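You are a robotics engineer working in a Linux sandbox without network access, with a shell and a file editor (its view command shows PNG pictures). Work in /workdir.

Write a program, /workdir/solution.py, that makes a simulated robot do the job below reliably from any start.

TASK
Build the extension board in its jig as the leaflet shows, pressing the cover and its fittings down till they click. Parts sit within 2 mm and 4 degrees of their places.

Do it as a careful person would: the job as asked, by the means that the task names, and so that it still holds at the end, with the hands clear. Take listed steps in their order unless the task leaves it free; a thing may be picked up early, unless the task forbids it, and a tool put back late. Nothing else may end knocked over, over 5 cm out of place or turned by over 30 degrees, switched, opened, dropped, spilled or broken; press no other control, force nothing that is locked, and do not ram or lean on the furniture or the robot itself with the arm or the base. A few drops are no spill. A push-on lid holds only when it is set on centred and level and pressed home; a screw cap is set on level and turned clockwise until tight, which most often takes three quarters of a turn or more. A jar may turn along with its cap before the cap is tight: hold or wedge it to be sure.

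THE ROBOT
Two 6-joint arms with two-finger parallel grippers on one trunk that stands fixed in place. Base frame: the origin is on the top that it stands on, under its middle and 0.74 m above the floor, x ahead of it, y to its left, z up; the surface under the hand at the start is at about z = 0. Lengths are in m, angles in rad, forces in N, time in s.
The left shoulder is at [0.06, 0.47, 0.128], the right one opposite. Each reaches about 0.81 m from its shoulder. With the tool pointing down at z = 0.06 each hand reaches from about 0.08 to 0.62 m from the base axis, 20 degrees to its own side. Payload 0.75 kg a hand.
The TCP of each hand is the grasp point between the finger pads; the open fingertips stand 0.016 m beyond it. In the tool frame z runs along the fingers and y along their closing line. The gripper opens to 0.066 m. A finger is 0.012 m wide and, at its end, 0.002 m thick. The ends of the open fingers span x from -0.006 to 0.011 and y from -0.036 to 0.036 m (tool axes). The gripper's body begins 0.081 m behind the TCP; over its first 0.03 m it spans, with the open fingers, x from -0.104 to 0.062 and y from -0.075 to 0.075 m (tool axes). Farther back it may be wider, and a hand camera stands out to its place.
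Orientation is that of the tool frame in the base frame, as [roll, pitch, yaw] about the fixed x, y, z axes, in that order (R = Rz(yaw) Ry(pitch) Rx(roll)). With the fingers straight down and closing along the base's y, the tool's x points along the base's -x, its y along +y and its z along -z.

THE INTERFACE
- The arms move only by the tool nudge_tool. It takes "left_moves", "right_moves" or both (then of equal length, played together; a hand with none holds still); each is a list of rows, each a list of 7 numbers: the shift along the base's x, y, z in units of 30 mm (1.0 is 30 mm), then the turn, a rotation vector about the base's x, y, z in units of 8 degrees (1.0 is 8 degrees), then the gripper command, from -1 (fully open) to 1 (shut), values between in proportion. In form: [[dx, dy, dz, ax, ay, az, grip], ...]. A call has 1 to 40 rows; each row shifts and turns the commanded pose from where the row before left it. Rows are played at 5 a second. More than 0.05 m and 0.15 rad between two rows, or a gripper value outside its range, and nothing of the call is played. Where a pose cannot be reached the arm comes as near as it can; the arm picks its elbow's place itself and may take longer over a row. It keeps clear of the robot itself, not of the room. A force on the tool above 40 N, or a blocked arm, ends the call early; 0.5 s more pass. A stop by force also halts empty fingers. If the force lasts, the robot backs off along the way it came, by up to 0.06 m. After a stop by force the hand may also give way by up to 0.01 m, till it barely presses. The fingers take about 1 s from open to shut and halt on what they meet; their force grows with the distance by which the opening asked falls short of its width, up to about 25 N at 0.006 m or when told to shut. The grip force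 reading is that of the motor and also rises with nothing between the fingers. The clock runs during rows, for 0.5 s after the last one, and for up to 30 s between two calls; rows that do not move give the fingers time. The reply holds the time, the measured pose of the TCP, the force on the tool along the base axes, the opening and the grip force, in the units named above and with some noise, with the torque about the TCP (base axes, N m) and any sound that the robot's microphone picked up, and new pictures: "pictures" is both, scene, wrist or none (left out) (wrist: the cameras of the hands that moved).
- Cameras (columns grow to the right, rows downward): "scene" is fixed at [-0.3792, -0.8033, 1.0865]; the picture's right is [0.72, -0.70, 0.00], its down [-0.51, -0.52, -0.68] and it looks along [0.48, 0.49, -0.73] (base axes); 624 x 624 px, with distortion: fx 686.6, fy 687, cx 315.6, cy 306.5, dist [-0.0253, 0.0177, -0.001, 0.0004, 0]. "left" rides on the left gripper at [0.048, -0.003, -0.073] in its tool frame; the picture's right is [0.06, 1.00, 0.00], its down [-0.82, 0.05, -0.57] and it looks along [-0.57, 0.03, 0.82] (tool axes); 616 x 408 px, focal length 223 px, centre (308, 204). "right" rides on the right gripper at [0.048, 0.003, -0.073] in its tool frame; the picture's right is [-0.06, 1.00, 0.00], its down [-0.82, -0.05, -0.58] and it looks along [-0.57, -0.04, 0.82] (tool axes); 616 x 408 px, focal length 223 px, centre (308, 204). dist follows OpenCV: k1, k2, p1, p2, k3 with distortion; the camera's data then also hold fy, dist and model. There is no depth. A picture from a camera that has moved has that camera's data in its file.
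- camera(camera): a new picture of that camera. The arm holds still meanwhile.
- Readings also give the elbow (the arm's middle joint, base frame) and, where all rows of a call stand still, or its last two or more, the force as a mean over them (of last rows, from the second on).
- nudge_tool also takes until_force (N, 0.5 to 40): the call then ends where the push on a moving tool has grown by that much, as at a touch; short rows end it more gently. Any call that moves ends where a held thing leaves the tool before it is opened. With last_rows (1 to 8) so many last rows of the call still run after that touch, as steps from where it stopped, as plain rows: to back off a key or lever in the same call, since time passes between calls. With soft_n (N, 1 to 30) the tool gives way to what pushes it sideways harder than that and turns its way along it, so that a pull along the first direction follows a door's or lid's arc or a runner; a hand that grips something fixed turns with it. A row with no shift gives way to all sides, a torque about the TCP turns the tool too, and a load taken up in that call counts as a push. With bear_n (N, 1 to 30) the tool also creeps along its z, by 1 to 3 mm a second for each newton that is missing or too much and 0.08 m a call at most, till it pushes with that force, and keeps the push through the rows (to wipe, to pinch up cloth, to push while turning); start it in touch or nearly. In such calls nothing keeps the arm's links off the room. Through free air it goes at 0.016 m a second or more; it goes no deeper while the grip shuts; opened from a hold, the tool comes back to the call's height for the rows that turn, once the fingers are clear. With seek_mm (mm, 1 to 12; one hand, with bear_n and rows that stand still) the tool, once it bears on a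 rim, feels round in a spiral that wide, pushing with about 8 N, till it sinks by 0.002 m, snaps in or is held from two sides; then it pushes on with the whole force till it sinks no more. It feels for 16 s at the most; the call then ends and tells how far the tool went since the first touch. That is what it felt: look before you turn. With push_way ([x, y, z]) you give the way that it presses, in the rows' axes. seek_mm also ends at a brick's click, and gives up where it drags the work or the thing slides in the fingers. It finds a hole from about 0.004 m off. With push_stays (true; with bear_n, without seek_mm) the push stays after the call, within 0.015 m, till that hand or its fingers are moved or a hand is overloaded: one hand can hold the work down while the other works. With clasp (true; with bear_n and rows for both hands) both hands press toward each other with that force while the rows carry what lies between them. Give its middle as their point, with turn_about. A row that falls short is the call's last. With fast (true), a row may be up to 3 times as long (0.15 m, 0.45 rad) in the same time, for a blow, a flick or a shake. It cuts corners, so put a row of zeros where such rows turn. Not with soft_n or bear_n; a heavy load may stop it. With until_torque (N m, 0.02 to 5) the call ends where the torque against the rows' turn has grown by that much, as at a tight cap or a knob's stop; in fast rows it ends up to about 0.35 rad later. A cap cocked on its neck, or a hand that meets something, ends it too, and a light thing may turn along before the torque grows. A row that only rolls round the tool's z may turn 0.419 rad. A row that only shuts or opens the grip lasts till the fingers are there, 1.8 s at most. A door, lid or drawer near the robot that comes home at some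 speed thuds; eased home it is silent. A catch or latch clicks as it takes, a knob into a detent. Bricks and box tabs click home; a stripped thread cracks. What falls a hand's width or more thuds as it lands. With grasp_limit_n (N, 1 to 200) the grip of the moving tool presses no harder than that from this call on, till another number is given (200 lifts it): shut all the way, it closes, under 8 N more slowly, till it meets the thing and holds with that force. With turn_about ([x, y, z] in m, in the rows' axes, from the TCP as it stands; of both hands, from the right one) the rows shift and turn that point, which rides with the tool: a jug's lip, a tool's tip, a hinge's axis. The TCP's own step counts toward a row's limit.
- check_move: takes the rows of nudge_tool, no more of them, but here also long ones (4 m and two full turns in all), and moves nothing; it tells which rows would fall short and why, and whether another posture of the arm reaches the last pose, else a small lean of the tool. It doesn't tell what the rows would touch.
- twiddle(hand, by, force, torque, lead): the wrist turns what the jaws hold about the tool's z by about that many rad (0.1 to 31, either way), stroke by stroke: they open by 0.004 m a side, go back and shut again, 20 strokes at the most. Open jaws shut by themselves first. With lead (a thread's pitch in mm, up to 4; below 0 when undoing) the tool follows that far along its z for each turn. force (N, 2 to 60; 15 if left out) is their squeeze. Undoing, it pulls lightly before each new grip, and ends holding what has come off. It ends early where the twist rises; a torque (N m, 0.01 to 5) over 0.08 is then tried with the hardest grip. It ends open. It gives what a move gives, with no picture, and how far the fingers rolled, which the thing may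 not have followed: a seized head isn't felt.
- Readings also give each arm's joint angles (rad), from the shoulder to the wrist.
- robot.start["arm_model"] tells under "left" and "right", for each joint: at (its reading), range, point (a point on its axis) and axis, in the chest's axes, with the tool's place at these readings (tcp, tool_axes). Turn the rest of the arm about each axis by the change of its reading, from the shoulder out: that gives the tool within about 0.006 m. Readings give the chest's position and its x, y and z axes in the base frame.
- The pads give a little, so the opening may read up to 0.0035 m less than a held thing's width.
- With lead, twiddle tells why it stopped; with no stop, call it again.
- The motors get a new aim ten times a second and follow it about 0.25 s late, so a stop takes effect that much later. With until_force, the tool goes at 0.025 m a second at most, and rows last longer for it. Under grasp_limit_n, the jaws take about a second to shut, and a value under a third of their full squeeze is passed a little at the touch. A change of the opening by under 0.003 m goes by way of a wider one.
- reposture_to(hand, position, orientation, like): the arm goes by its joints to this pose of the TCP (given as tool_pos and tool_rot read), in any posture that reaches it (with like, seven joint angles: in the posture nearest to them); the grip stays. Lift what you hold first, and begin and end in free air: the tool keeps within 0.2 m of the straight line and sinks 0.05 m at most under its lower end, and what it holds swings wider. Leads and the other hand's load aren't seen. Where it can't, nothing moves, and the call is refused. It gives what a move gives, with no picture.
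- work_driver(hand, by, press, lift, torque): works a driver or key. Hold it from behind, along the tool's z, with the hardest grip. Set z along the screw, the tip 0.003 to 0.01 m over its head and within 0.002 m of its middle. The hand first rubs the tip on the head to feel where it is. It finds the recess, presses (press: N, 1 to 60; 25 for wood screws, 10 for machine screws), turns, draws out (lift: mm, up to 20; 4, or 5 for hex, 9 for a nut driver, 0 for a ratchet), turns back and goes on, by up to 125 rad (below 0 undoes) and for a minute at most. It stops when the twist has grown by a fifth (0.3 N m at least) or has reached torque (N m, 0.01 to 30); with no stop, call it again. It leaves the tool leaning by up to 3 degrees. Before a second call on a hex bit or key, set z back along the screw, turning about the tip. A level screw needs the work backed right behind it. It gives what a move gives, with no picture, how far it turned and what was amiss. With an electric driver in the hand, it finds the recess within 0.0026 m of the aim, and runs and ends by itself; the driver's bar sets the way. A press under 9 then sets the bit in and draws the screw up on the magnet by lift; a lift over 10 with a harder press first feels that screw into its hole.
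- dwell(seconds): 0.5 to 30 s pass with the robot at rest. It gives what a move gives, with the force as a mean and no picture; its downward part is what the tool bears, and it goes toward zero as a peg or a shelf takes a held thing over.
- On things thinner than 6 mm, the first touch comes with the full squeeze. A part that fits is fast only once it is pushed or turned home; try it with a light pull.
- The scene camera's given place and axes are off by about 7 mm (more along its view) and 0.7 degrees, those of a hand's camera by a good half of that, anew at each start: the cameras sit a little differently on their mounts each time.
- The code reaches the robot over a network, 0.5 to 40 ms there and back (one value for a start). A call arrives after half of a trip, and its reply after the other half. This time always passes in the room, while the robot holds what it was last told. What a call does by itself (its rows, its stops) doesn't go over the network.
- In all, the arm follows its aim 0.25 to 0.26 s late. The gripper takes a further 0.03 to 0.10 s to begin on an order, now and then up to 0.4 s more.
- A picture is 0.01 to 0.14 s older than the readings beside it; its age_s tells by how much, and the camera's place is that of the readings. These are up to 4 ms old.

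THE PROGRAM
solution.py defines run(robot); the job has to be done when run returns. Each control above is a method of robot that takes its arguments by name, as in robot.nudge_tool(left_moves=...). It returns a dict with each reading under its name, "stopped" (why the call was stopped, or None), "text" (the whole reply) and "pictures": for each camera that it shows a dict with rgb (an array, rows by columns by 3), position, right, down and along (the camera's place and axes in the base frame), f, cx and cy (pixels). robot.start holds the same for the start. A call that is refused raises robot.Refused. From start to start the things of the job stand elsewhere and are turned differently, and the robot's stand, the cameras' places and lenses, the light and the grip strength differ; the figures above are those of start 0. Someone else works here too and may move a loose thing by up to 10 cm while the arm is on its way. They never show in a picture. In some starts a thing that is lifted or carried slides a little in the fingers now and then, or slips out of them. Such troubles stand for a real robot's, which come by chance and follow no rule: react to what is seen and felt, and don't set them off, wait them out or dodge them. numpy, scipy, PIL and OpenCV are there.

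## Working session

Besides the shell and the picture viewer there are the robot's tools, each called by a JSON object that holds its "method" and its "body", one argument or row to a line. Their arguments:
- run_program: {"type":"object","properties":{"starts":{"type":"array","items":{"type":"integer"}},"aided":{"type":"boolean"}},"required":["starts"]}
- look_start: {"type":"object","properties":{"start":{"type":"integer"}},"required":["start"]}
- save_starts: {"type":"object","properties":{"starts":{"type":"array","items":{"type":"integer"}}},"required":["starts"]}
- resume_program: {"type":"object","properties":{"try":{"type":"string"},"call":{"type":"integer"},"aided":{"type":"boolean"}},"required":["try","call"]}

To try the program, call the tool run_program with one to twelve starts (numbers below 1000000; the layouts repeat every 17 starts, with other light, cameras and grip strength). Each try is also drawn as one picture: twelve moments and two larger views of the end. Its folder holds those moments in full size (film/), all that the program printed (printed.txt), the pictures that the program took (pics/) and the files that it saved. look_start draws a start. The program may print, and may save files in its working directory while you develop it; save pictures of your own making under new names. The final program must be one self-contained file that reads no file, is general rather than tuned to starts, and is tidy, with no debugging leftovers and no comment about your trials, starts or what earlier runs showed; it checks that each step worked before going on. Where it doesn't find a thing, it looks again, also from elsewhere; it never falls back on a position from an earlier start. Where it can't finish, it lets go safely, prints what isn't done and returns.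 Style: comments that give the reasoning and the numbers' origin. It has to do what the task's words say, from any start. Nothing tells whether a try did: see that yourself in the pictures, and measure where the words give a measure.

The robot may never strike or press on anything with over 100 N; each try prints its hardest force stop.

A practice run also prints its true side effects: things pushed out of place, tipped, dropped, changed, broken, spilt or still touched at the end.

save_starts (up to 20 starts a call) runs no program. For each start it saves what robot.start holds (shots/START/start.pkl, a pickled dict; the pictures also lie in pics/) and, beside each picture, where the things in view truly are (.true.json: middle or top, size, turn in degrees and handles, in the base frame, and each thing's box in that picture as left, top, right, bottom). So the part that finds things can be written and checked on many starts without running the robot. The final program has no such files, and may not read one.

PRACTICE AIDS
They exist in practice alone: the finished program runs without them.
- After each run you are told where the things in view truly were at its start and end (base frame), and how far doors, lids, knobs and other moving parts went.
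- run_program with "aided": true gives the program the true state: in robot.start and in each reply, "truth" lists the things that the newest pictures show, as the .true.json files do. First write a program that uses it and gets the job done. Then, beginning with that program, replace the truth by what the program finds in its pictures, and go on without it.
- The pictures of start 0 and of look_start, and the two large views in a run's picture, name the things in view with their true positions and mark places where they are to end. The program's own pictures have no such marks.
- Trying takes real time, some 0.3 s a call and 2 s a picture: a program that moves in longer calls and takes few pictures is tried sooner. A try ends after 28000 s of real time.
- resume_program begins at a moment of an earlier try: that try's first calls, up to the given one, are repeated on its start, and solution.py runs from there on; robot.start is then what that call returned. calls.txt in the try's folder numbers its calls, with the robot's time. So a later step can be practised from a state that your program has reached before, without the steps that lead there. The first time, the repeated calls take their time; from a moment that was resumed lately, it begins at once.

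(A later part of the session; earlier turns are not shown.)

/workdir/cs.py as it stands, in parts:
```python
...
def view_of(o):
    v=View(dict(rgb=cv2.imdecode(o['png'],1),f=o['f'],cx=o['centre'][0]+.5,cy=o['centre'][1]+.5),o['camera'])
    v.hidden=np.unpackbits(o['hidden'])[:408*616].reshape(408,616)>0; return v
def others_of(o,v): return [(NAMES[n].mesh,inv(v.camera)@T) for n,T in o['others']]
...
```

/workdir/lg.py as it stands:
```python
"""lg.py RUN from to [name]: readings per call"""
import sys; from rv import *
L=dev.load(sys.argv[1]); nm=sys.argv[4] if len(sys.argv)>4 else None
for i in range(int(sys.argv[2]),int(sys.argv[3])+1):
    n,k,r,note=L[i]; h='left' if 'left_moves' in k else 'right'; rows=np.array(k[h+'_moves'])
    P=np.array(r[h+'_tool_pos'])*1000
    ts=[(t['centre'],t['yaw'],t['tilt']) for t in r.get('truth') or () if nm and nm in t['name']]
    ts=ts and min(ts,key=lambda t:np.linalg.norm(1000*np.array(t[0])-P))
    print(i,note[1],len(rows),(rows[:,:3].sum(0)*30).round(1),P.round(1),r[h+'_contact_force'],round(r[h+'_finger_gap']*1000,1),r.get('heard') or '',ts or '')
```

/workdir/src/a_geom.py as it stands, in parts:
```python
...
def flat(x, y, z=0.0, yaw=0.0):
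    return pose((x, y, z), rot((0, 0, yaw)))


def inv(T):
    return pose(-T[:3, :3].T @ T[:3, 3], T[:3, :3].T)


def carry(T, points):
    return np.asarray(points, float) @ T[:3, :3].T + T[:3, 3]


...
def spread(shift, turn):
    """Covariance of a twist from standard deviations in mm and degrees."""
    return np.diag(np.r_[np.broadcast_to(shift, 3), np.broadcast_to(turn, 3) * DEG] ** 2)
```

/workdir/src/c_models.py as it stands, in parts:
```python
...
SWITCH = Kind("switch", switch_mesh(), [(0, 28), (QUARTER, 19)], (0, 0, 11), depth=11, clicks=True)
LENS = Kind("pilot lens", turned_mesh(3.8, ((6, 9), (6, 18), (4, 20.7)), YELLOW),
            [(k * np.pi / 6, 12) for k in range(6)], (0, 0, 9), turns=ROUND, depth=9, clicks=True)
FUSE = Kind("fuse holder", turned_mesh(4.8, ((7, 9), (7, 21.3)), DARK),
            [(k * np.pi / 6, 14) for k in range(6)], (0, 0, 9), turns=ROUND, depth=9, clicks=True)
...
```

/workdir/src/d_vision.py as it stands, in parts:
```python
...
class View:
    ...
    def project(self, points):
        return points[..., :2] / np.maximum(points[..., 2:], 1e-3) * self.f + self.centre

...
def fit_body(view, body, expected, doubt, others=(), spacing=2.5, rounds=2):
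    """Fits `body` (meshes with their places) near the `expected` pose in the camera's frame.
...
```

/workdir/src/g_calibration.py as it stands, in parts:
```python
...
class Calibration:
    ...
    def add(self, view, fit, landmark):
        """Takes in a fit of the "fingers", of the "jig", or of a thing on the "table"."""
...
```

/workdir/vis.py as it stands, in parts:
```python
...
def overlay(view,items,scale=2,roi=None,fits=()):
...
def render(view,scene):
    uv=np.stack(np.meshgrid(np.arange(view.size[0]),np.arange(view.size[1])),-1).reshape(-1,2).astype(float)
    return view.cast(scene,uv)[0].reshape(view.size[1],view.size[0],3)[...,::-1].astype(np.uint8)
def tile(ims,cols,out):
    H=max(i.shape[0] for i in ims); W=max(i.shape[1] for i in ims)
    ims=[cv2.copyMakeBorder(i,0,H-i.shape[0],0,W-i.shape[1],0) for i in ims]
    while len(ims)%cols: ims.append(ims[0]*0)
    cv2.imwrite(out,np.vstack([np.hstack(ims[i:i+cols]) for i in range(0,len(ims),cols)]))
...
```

View /workdir/v/a.png

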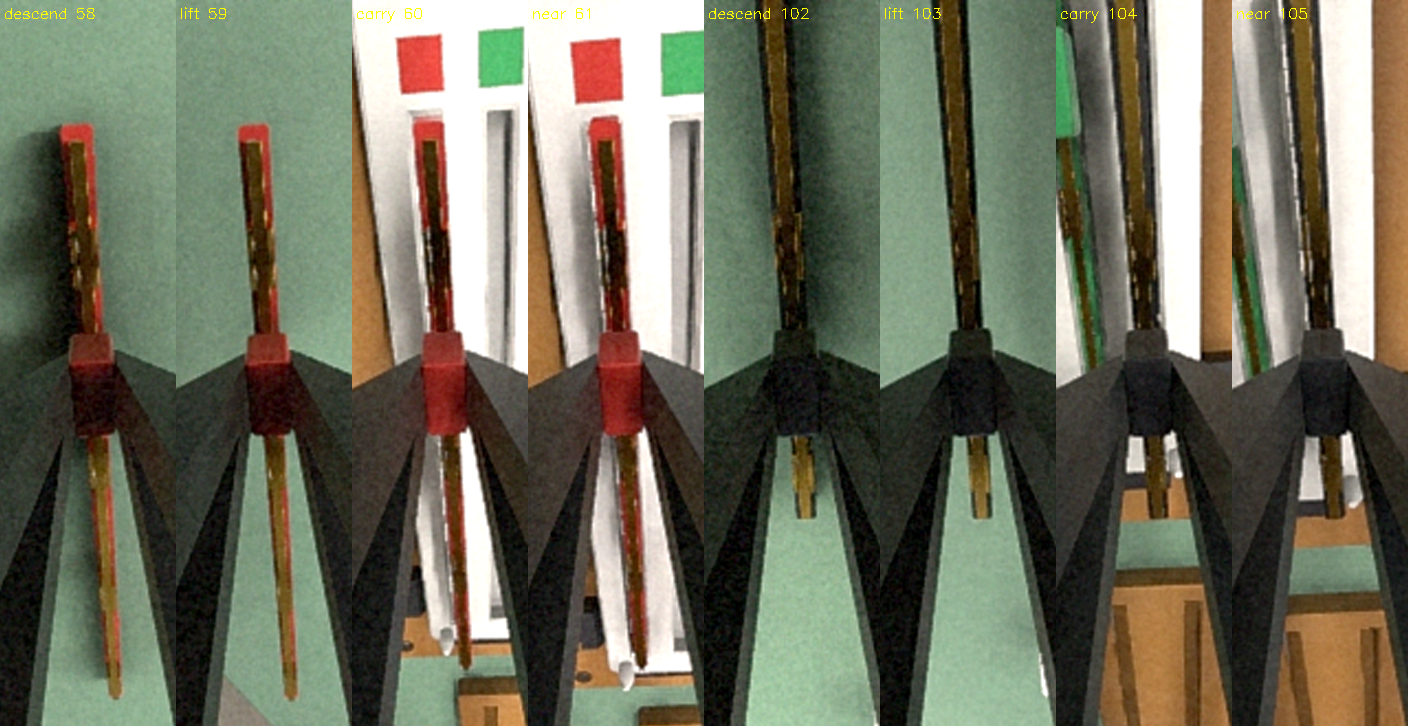

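```bash
cd /workdir && export OMP_NUM_THREADS=1 OPENBLAS_NUM_THREADS=1; python - <<'E'
from refine import *
def pair(v,k,T,oth,half=30,s=3.3):
    c=v.project(carry(T,[0,0,k.top*.6])); roi=[c[0]-half,c[1]-half*1.15,c[0]+half,c[1]+half*1.15]
    im=overlay(v,[],s,roi); r=cv2.resize(np.clip(255*(render(v,oth+[(k.mesh,T)])/255)**.8,0,255).astype(np.uint8),None,fx=s,fy=s,interpolation=cv2.INTER_CUBIC); x0,y0,x1,y1=[int(a*s) for a in roi]
    return im,r[max(y0,0):y1,max(x0,0):x1]
rows=[]
for kind,n in(('switch',8),('pilot lens',4),('fuse holder',4)):
    c=[o for o in SET+S if o['kind']==kind and o['truth'] is not None and np.hypot(*o['truth'][:2])<9]
    seen=set(); c=[o for o in c if (o['run'],o['i']) not in seen and not seen.add((o['run'],o['i']))]
    c.sort(key=lambda o:np.linalg.norm(o['T'][:3,3]-o['camera'][:3,3])); 
    print(kind,[(o['run'][-2:],o['i'],o['phase'][:2],int(np.linalg.norm(o['T'][:3,3]-o['camera'][:3,3])),int(o['truth'][3])) for o in c][:22])
    if kind=='switch': c=[o for o in c if o['phase']!='near'][::2]
    else: c=[o for o in c if o['phase'] in('close','lift','carry','hover')]
    for o in c[:n]:
        v=view_of(o); k=NAMES[kind]; T=o['T']@flat(0,0,0,np.pi*(abs(o['truth'][3])>90)); oth=others_of(o,v)
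        fs=[fit_body(v,k.body,inv(v.camera)@T@flat(0,0,0,a),spread((2,2,1.5),(1,1,2)),oth) for a in(0,np.pi)]
        a,b=pair(v,k,fs[0].T,oth); cv2.putText(a,'%d %.2f %.2f'%(o['i'],fs[0].quality,fs[1].quality),(3,14),0,.45,(0,255,255),1); rows.append(np.vstack([a,b]))
tile(rows,8,'v/a.png')
E
```

```text
switch [('17', 699, 'de', 106, -179), ('17', 700, 'li', 107, -179), ('17', 701, 'ca', 107, -179), ('17', 702, 'ne', 108, 179), ('17', 724, 'li', 109, -178), ('17', 725, 'ca', 109, 179), ('17', 726, 'ne', 109, -179), ('17', 723, 'de', 109, -178), ('17', 26, 'se', 110, 1), ('17', 40, 'se', 110, -179), ('17', 694, 'cl', 124, 179), ('17', 718, 'cl', 127, -178), ('17', 711, 've', 132, -179), ('17', 19, 'se', 132, 1), ('17', 34, 'se', 133, -179), ('17', 737, 've', 138, 179), ('17', 27, 'se', 138, 1), ('17', 41, 'se', 140, -179), ('17', 715, 'ho', 155, -176), ('17', 712, 've', 159, 179), ('17', 717, 'ho', 163, -179), ('17', 693, 'ho', 163, -178)]
pilot lens [('17', 752, 'de', 104, 0), ('17', 754, 'ca', 104, 0), ('17', 753, 'li', 104, 0), ('17', 755, 'ne', 105, 0), ('17', 746, 'cl', 123, 0), ('17', 762, 've', 128, 0), ('17', 745, 'ho', 162, 0), ('19', 28, 'se', 179, 0), ('19', 28, 'se', 180, 0), ('19', 36, 'se', 182, 0), ('19', 35, 'se', 186, 0), ('19', 27, 'se', 210, 0), ('19', 38, 'se', 227, 0), ('20', 31, 'se', 256, 0), ('20', 39, 'se', 257, 0)]
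fuse holder [('17', 799, 'ne', 101, 0), ('17', 806, 'ne', 101, 0), ('17', 791, 'ne', 101, 0), ('17', 779, 'de', 101, 0), ('17', 780, 'li', 101, 0), ('17', 782, 'ca', 101, 0), ('17', 783, 'ne', 101, 0), ('17', 859, 'ne', 103, 0), ('17', 850, 'ne', 103, 0), ('17', 839, 'ne', 103, 0), ('17', 829, 'ca', 104, 0), ('17', 830, 'ne', 104, 0), ('17', 828, 'li', 104, 0), ('17', 885, 'de', 105, 0), ('17', 827, 'de', 105, 0), ('17', 886, 'li', 105, 0), ('17', 887, 'ca', 105, 0), ('17', 888, 'ne', 105, 0), ('17', 772, 'cl', 122, 0), ('17', 821, 'cl', 123, 0), ('17', 880, 'cl', 124, 0), ('17', 895, 've', 130, 0)]
```

View /workdir/v/a.png

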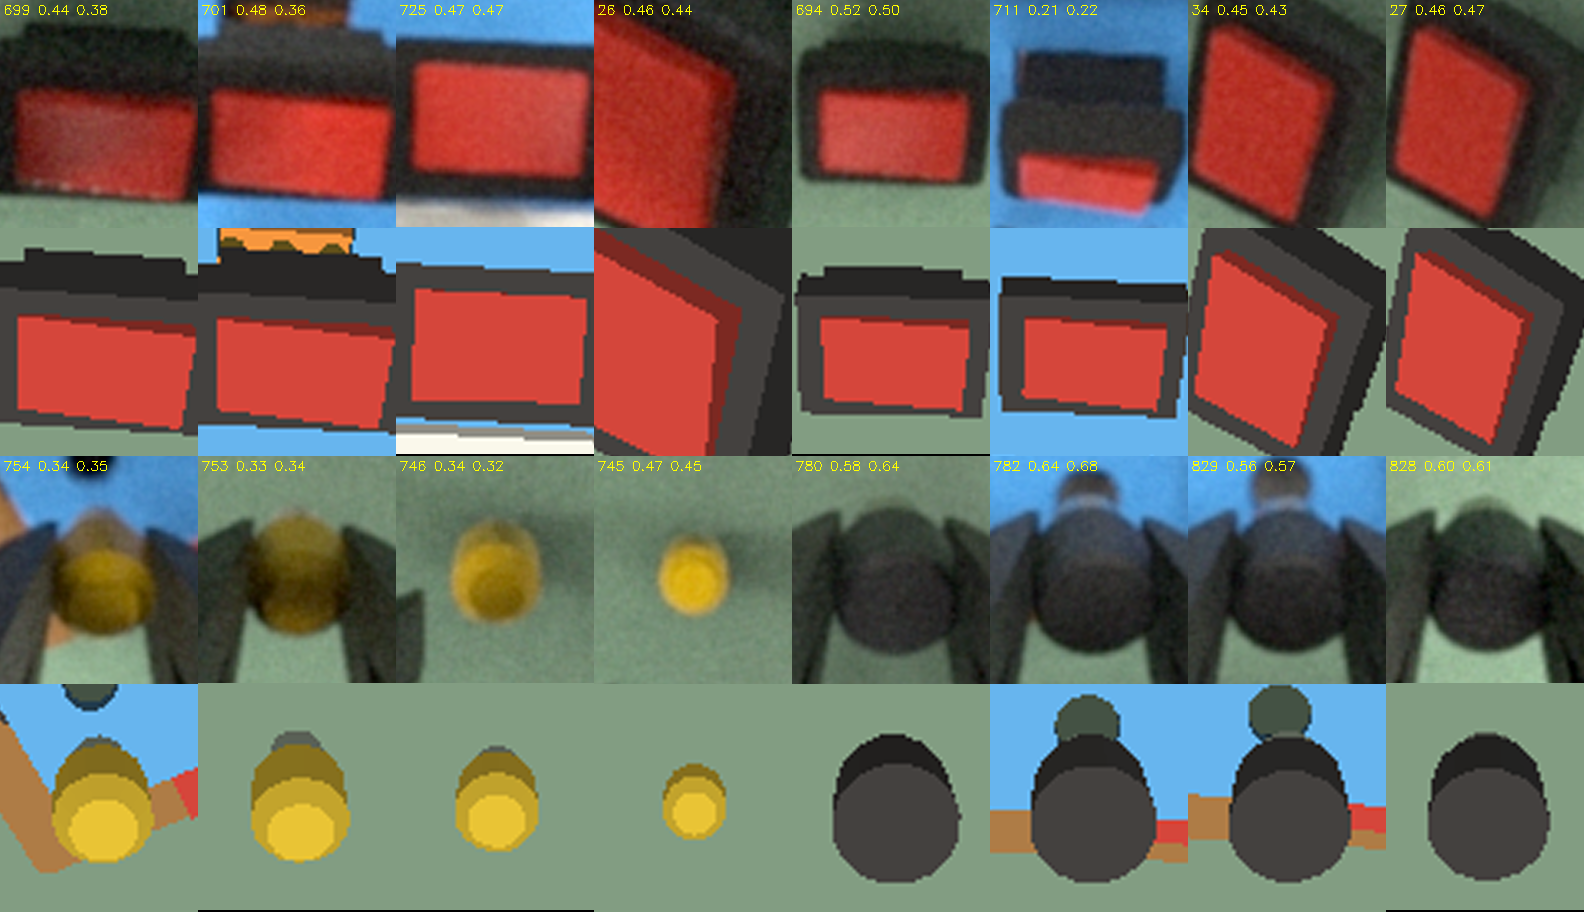

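```bash
cd /workdir && export OMP_NUM_THREADS=1 OPENBLAS_NUM_THREADS=1; awk '$1>=699 && $1<=712 || $1>=779 && $1<=792' runs/021_start17/trace.txt | grep -vE "reject|fit |board" | cut -c1-150; python lg.py 021_start17 703 711 switch | cut -c1-170; grep -h "grasp" runs/021_start*/trace.txt runs/017_start*/trace.txt | awk '{g=int($3+.5); a[g]=a[g]" "$NF} END{for(k in a) print k, a[k]}' | cut -c1-220
```

```text
699 grasp 27.00 [-0.7 1.0 0.8 -0.1 0.1 0.3] -1.45
699 hand 0.36 0.36 164 [-0.7 -0.0 -0.5 -0.1 0.4 -0.5] [-1.3 -0.1 -1.8 -0.5 -0.1 0.0] 27.00
699 truth [-2.2 0.7 2.0 -179.4 0.0 0.5]
700 hand 0.39 0.40 162 [-0.4 -0.1 -0.5 -0.1 0.4 0.1] [-0.7 -0.2 -1.2 -0.4 0.2 0.5] 27.00
700 truth [-2.1 1.0 3.4 -179.3 0.0 0.7]
701 hand 0.32 0.35 162 [-0.2 -0.1 -0.4 -0.1 -0.6 -0.3] [0.1 -0.2 -1.0 -0.6 -3.3 -0.3] 27.00
701 truth [-1.1 -1.7 4.1 -179.0 1.0 1.1]
701 reg 0.58 450 [-0.8 0.4 1.5 -0.2 -0.6 0.2]
702 hand 0.28 0.31 163 [0.2 -0.2 -0.2 -0.1 -0.4 0.4] [1.4 -0.0 0.1 -0.0 -4.6 -0.3] 27.00
702 truth [-0.3 -2.0 3.7 179.7 1.0 1.0]
702 reg 0.62 450 [-1.0 0.6 0.8 -0.2 -0.2 0.3]
703 home [0.9 1.0 -0.6] 0.16
704 home [0.3 -0.1 0.9] 0.43
705 home [-0.2 0.2 -0.5] 0.28
705 over [0.2 0.2 15.0 0.3 -0.1 -0.2]
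708 in [1.9 1.3 6.1 0.6 -0.7 -0.2] ()
709 hand 0.31 0.35 141 [0.1 -0.1 -0.2 -0.0 -0.5 0.1] [1.6 -0.1 0.4 -0.2 -5.1 -0.4] 27.00
709 truth [-0.3 -1.7 4.5 -179.8 1.0 1.7]
711 reg 0.51 450 [-0.5 0.6 0.5 0.0 -0.2 0.3]
711 seat switch 0.20 0.21 171 [-0.9 -0.5 1.7 0.1 -0.1 0.3] [0.5 -1.1 2.7 -2.0 -4.2 1.3]
711 truth [-0.6 4.4 5.5 -180.0 34.0 0.2]
712 reg 0.54 450 [0.9 0.6 1.4 -0.0 -0.7 0.4]
712 seat switch 0.24 0.25 141 [-1.3 -0.6 0.9 0.1 -0.3 -0.1] [-0.4 -0.9 1.3 -0.7 -3.4 -0.4]
712 truth [-0.3 4.9 4.8 180.0 34.0 0.5]
712 EV setback switch verify the switch does not lie in its place
712 == switch 1682.80
779 grasp 13.10 [-0.2 1.0 1.7 -0.2 -0.3 -0.0] -1.35
779 hand 0.41 0.53 40 [0.5 -0.2 -0.2 -0.1 -0.1 -0.1] [0.7 -0.9 3.1 -9.1 -5.4 -0.1] 13.10
779 EV slid
779 truth [-0.5 1.1 -1.3 -0.0 1.0 10.6]
780 hand 0.61 0.62 37 [0.1 0.0 0.0 -0.1 -0.0 -0.0] [-0.0 0.0 1.0 -1.2 -0.7 -0.1] 13.10
780 truth [-0.1 1.1 -1.7 -0.0 1.0 10.8]
782 hand 0.65 0.64 36 [-0.1 0.0 -0.0 0.0 0.0 0.0] [-0.0 0.0 -0.3 0.4 0.2 -0.1] 13.10
782 truth [-0.4 1.1 -0.9 -0.0 10.0 0.3]
782 reg 0.56 450 [1.1 0.4 0.0 -0.6 0.2 0.1]
783 hand 0.53 0.55 36 [0.1 -0.1 -0.0 0.0 -0.1 0.1] [0.1 -0.1 -0.3 0.5 0.1 -0.0] 13.10
783 truth [-0.8 1.0 -0.9 -0.0 10.0 0.4]
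783 reg 0.58 450 [1.2 0.2 0.5 -0.3 0.1 0.1]
784 home [1.4 0.8 -0.3] 0.40
785 home [0.9 -0.3 -0.1] 0.27
786 home [0.1 0.1 0.6] 0.27
786 over [0.1 -0.0 11.9 0.1 -0.1 -0.3]
788 in [0.9 -0.3 6.3 0.1 -0.2 -0.3] ()
789 EV seek None (-0.00 0.00 0.00)
789 in [1.7 -4.4 6.7 1.6 -0.6 0.7] ()
789 EV blocked fuse holder
790 EV adrift [18.2 15.3 -23.0 10.6 -8.7 9.2]
791 hand 0.58 0.60 36 [-0.2 -0.0 0.1 0.2 0.0 0.1] [-0.1 0.2 0.5 0.4 -0.3 0.3] 13.10
791 truth [-0.3 0.4 -0.7 -0.0 14.0 0.2]
791 reg 0.59 450 [1.2 0.0 0.2 0.0 0.1 0.2]
792 home [1.8 1.5 -1.6] 0.63
703 insert 8 [ 0.8  0.2 -7.6] [250.   57.7  80.1] [0.0, -1.4, 2.4] 27.0  ([0.249, 0.051, 0.07], 90.0, 0)
704 insert 8 [ 0.6  0.7 -0.4] [250.4  58.7  78.7] [0.1, -1.7, 2.6] 27.0  ([0.25, 0.052, 0.069], 90.0, 0)
705 insert 8 [ 0.2 -0.   0.5] [250.9  58.5  80. ] [-0.1, -1.8, 2.8] 27.0  ([0.25, 0.052, 0.07], 90.0, 1)
706 insert 6 [ 0. -0. -6.] [250.7  59.1  73.9] [-0.4, -2.0, 3.5] 27.0  ([0.25, 0.053, 0.064], 90.0, 1)
707 insert 6 [ 0.   0.  -6.1] [251.5  57.7  71.3] [0.6, -2.1, 8.8] 27.0  ([0.251, 0.051, 0.061], 90.0, 1)
708 insert 3 [-0.   0.  -2.6] [251.8  57.1  71.1] [0.5, -2.3, 10.8] 27.0  ([0.251, 0.05, 0.061], 90.0, 1)
709 insert 1 [0. 0. 0.] [252.   56.8  71.1] [0.1, -1.9, 11.3] 27.0  ([0.251, 0.05, 0.061], 90.0, 1)
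710 open 2 [0. 0. 0.] [251.2  58.5  65.2] [0.0, 0.2, 3.5] 33.9  ([0.249, 0.058, 0.056], 90.0, 34)
711 verify 5 [ 2.3 -4.2 40. ] [251.5  58.   90.7] [-0.1, -1.4, -3.8] 34.0  ([0.249, 0.058, 0.056], 90.0, 34)
0  -0.01 -0.19 -0.15 -0.98
7  2.27 0.00 2.90 0.45 -2.58 -0.38 -0.96 0.00 0.80 -0.40 -0.36 -0.78 -0.70 -0.71 -0.85 -0.48 -0.88 -1.06 -0.72 -0.85 -0.79 -1.08 1.78 0.92 -2.63
11  0.03
13  -1.35 -2.03 -2.49
15  -0.08
16  0.30
17  -1.17
27  -1.45 0.00
31  0.81
39  2.28 0.24 1.25
45  1.71 -0.63 1.07 1.03 1.12 0.00 0.00 0.00 0.00 0.71 1.41
57  -0.51 0.64 0.00 -0.48 -0.48 0.00 -0.29 -0.44 -0.17 -0.28 -0.39
```

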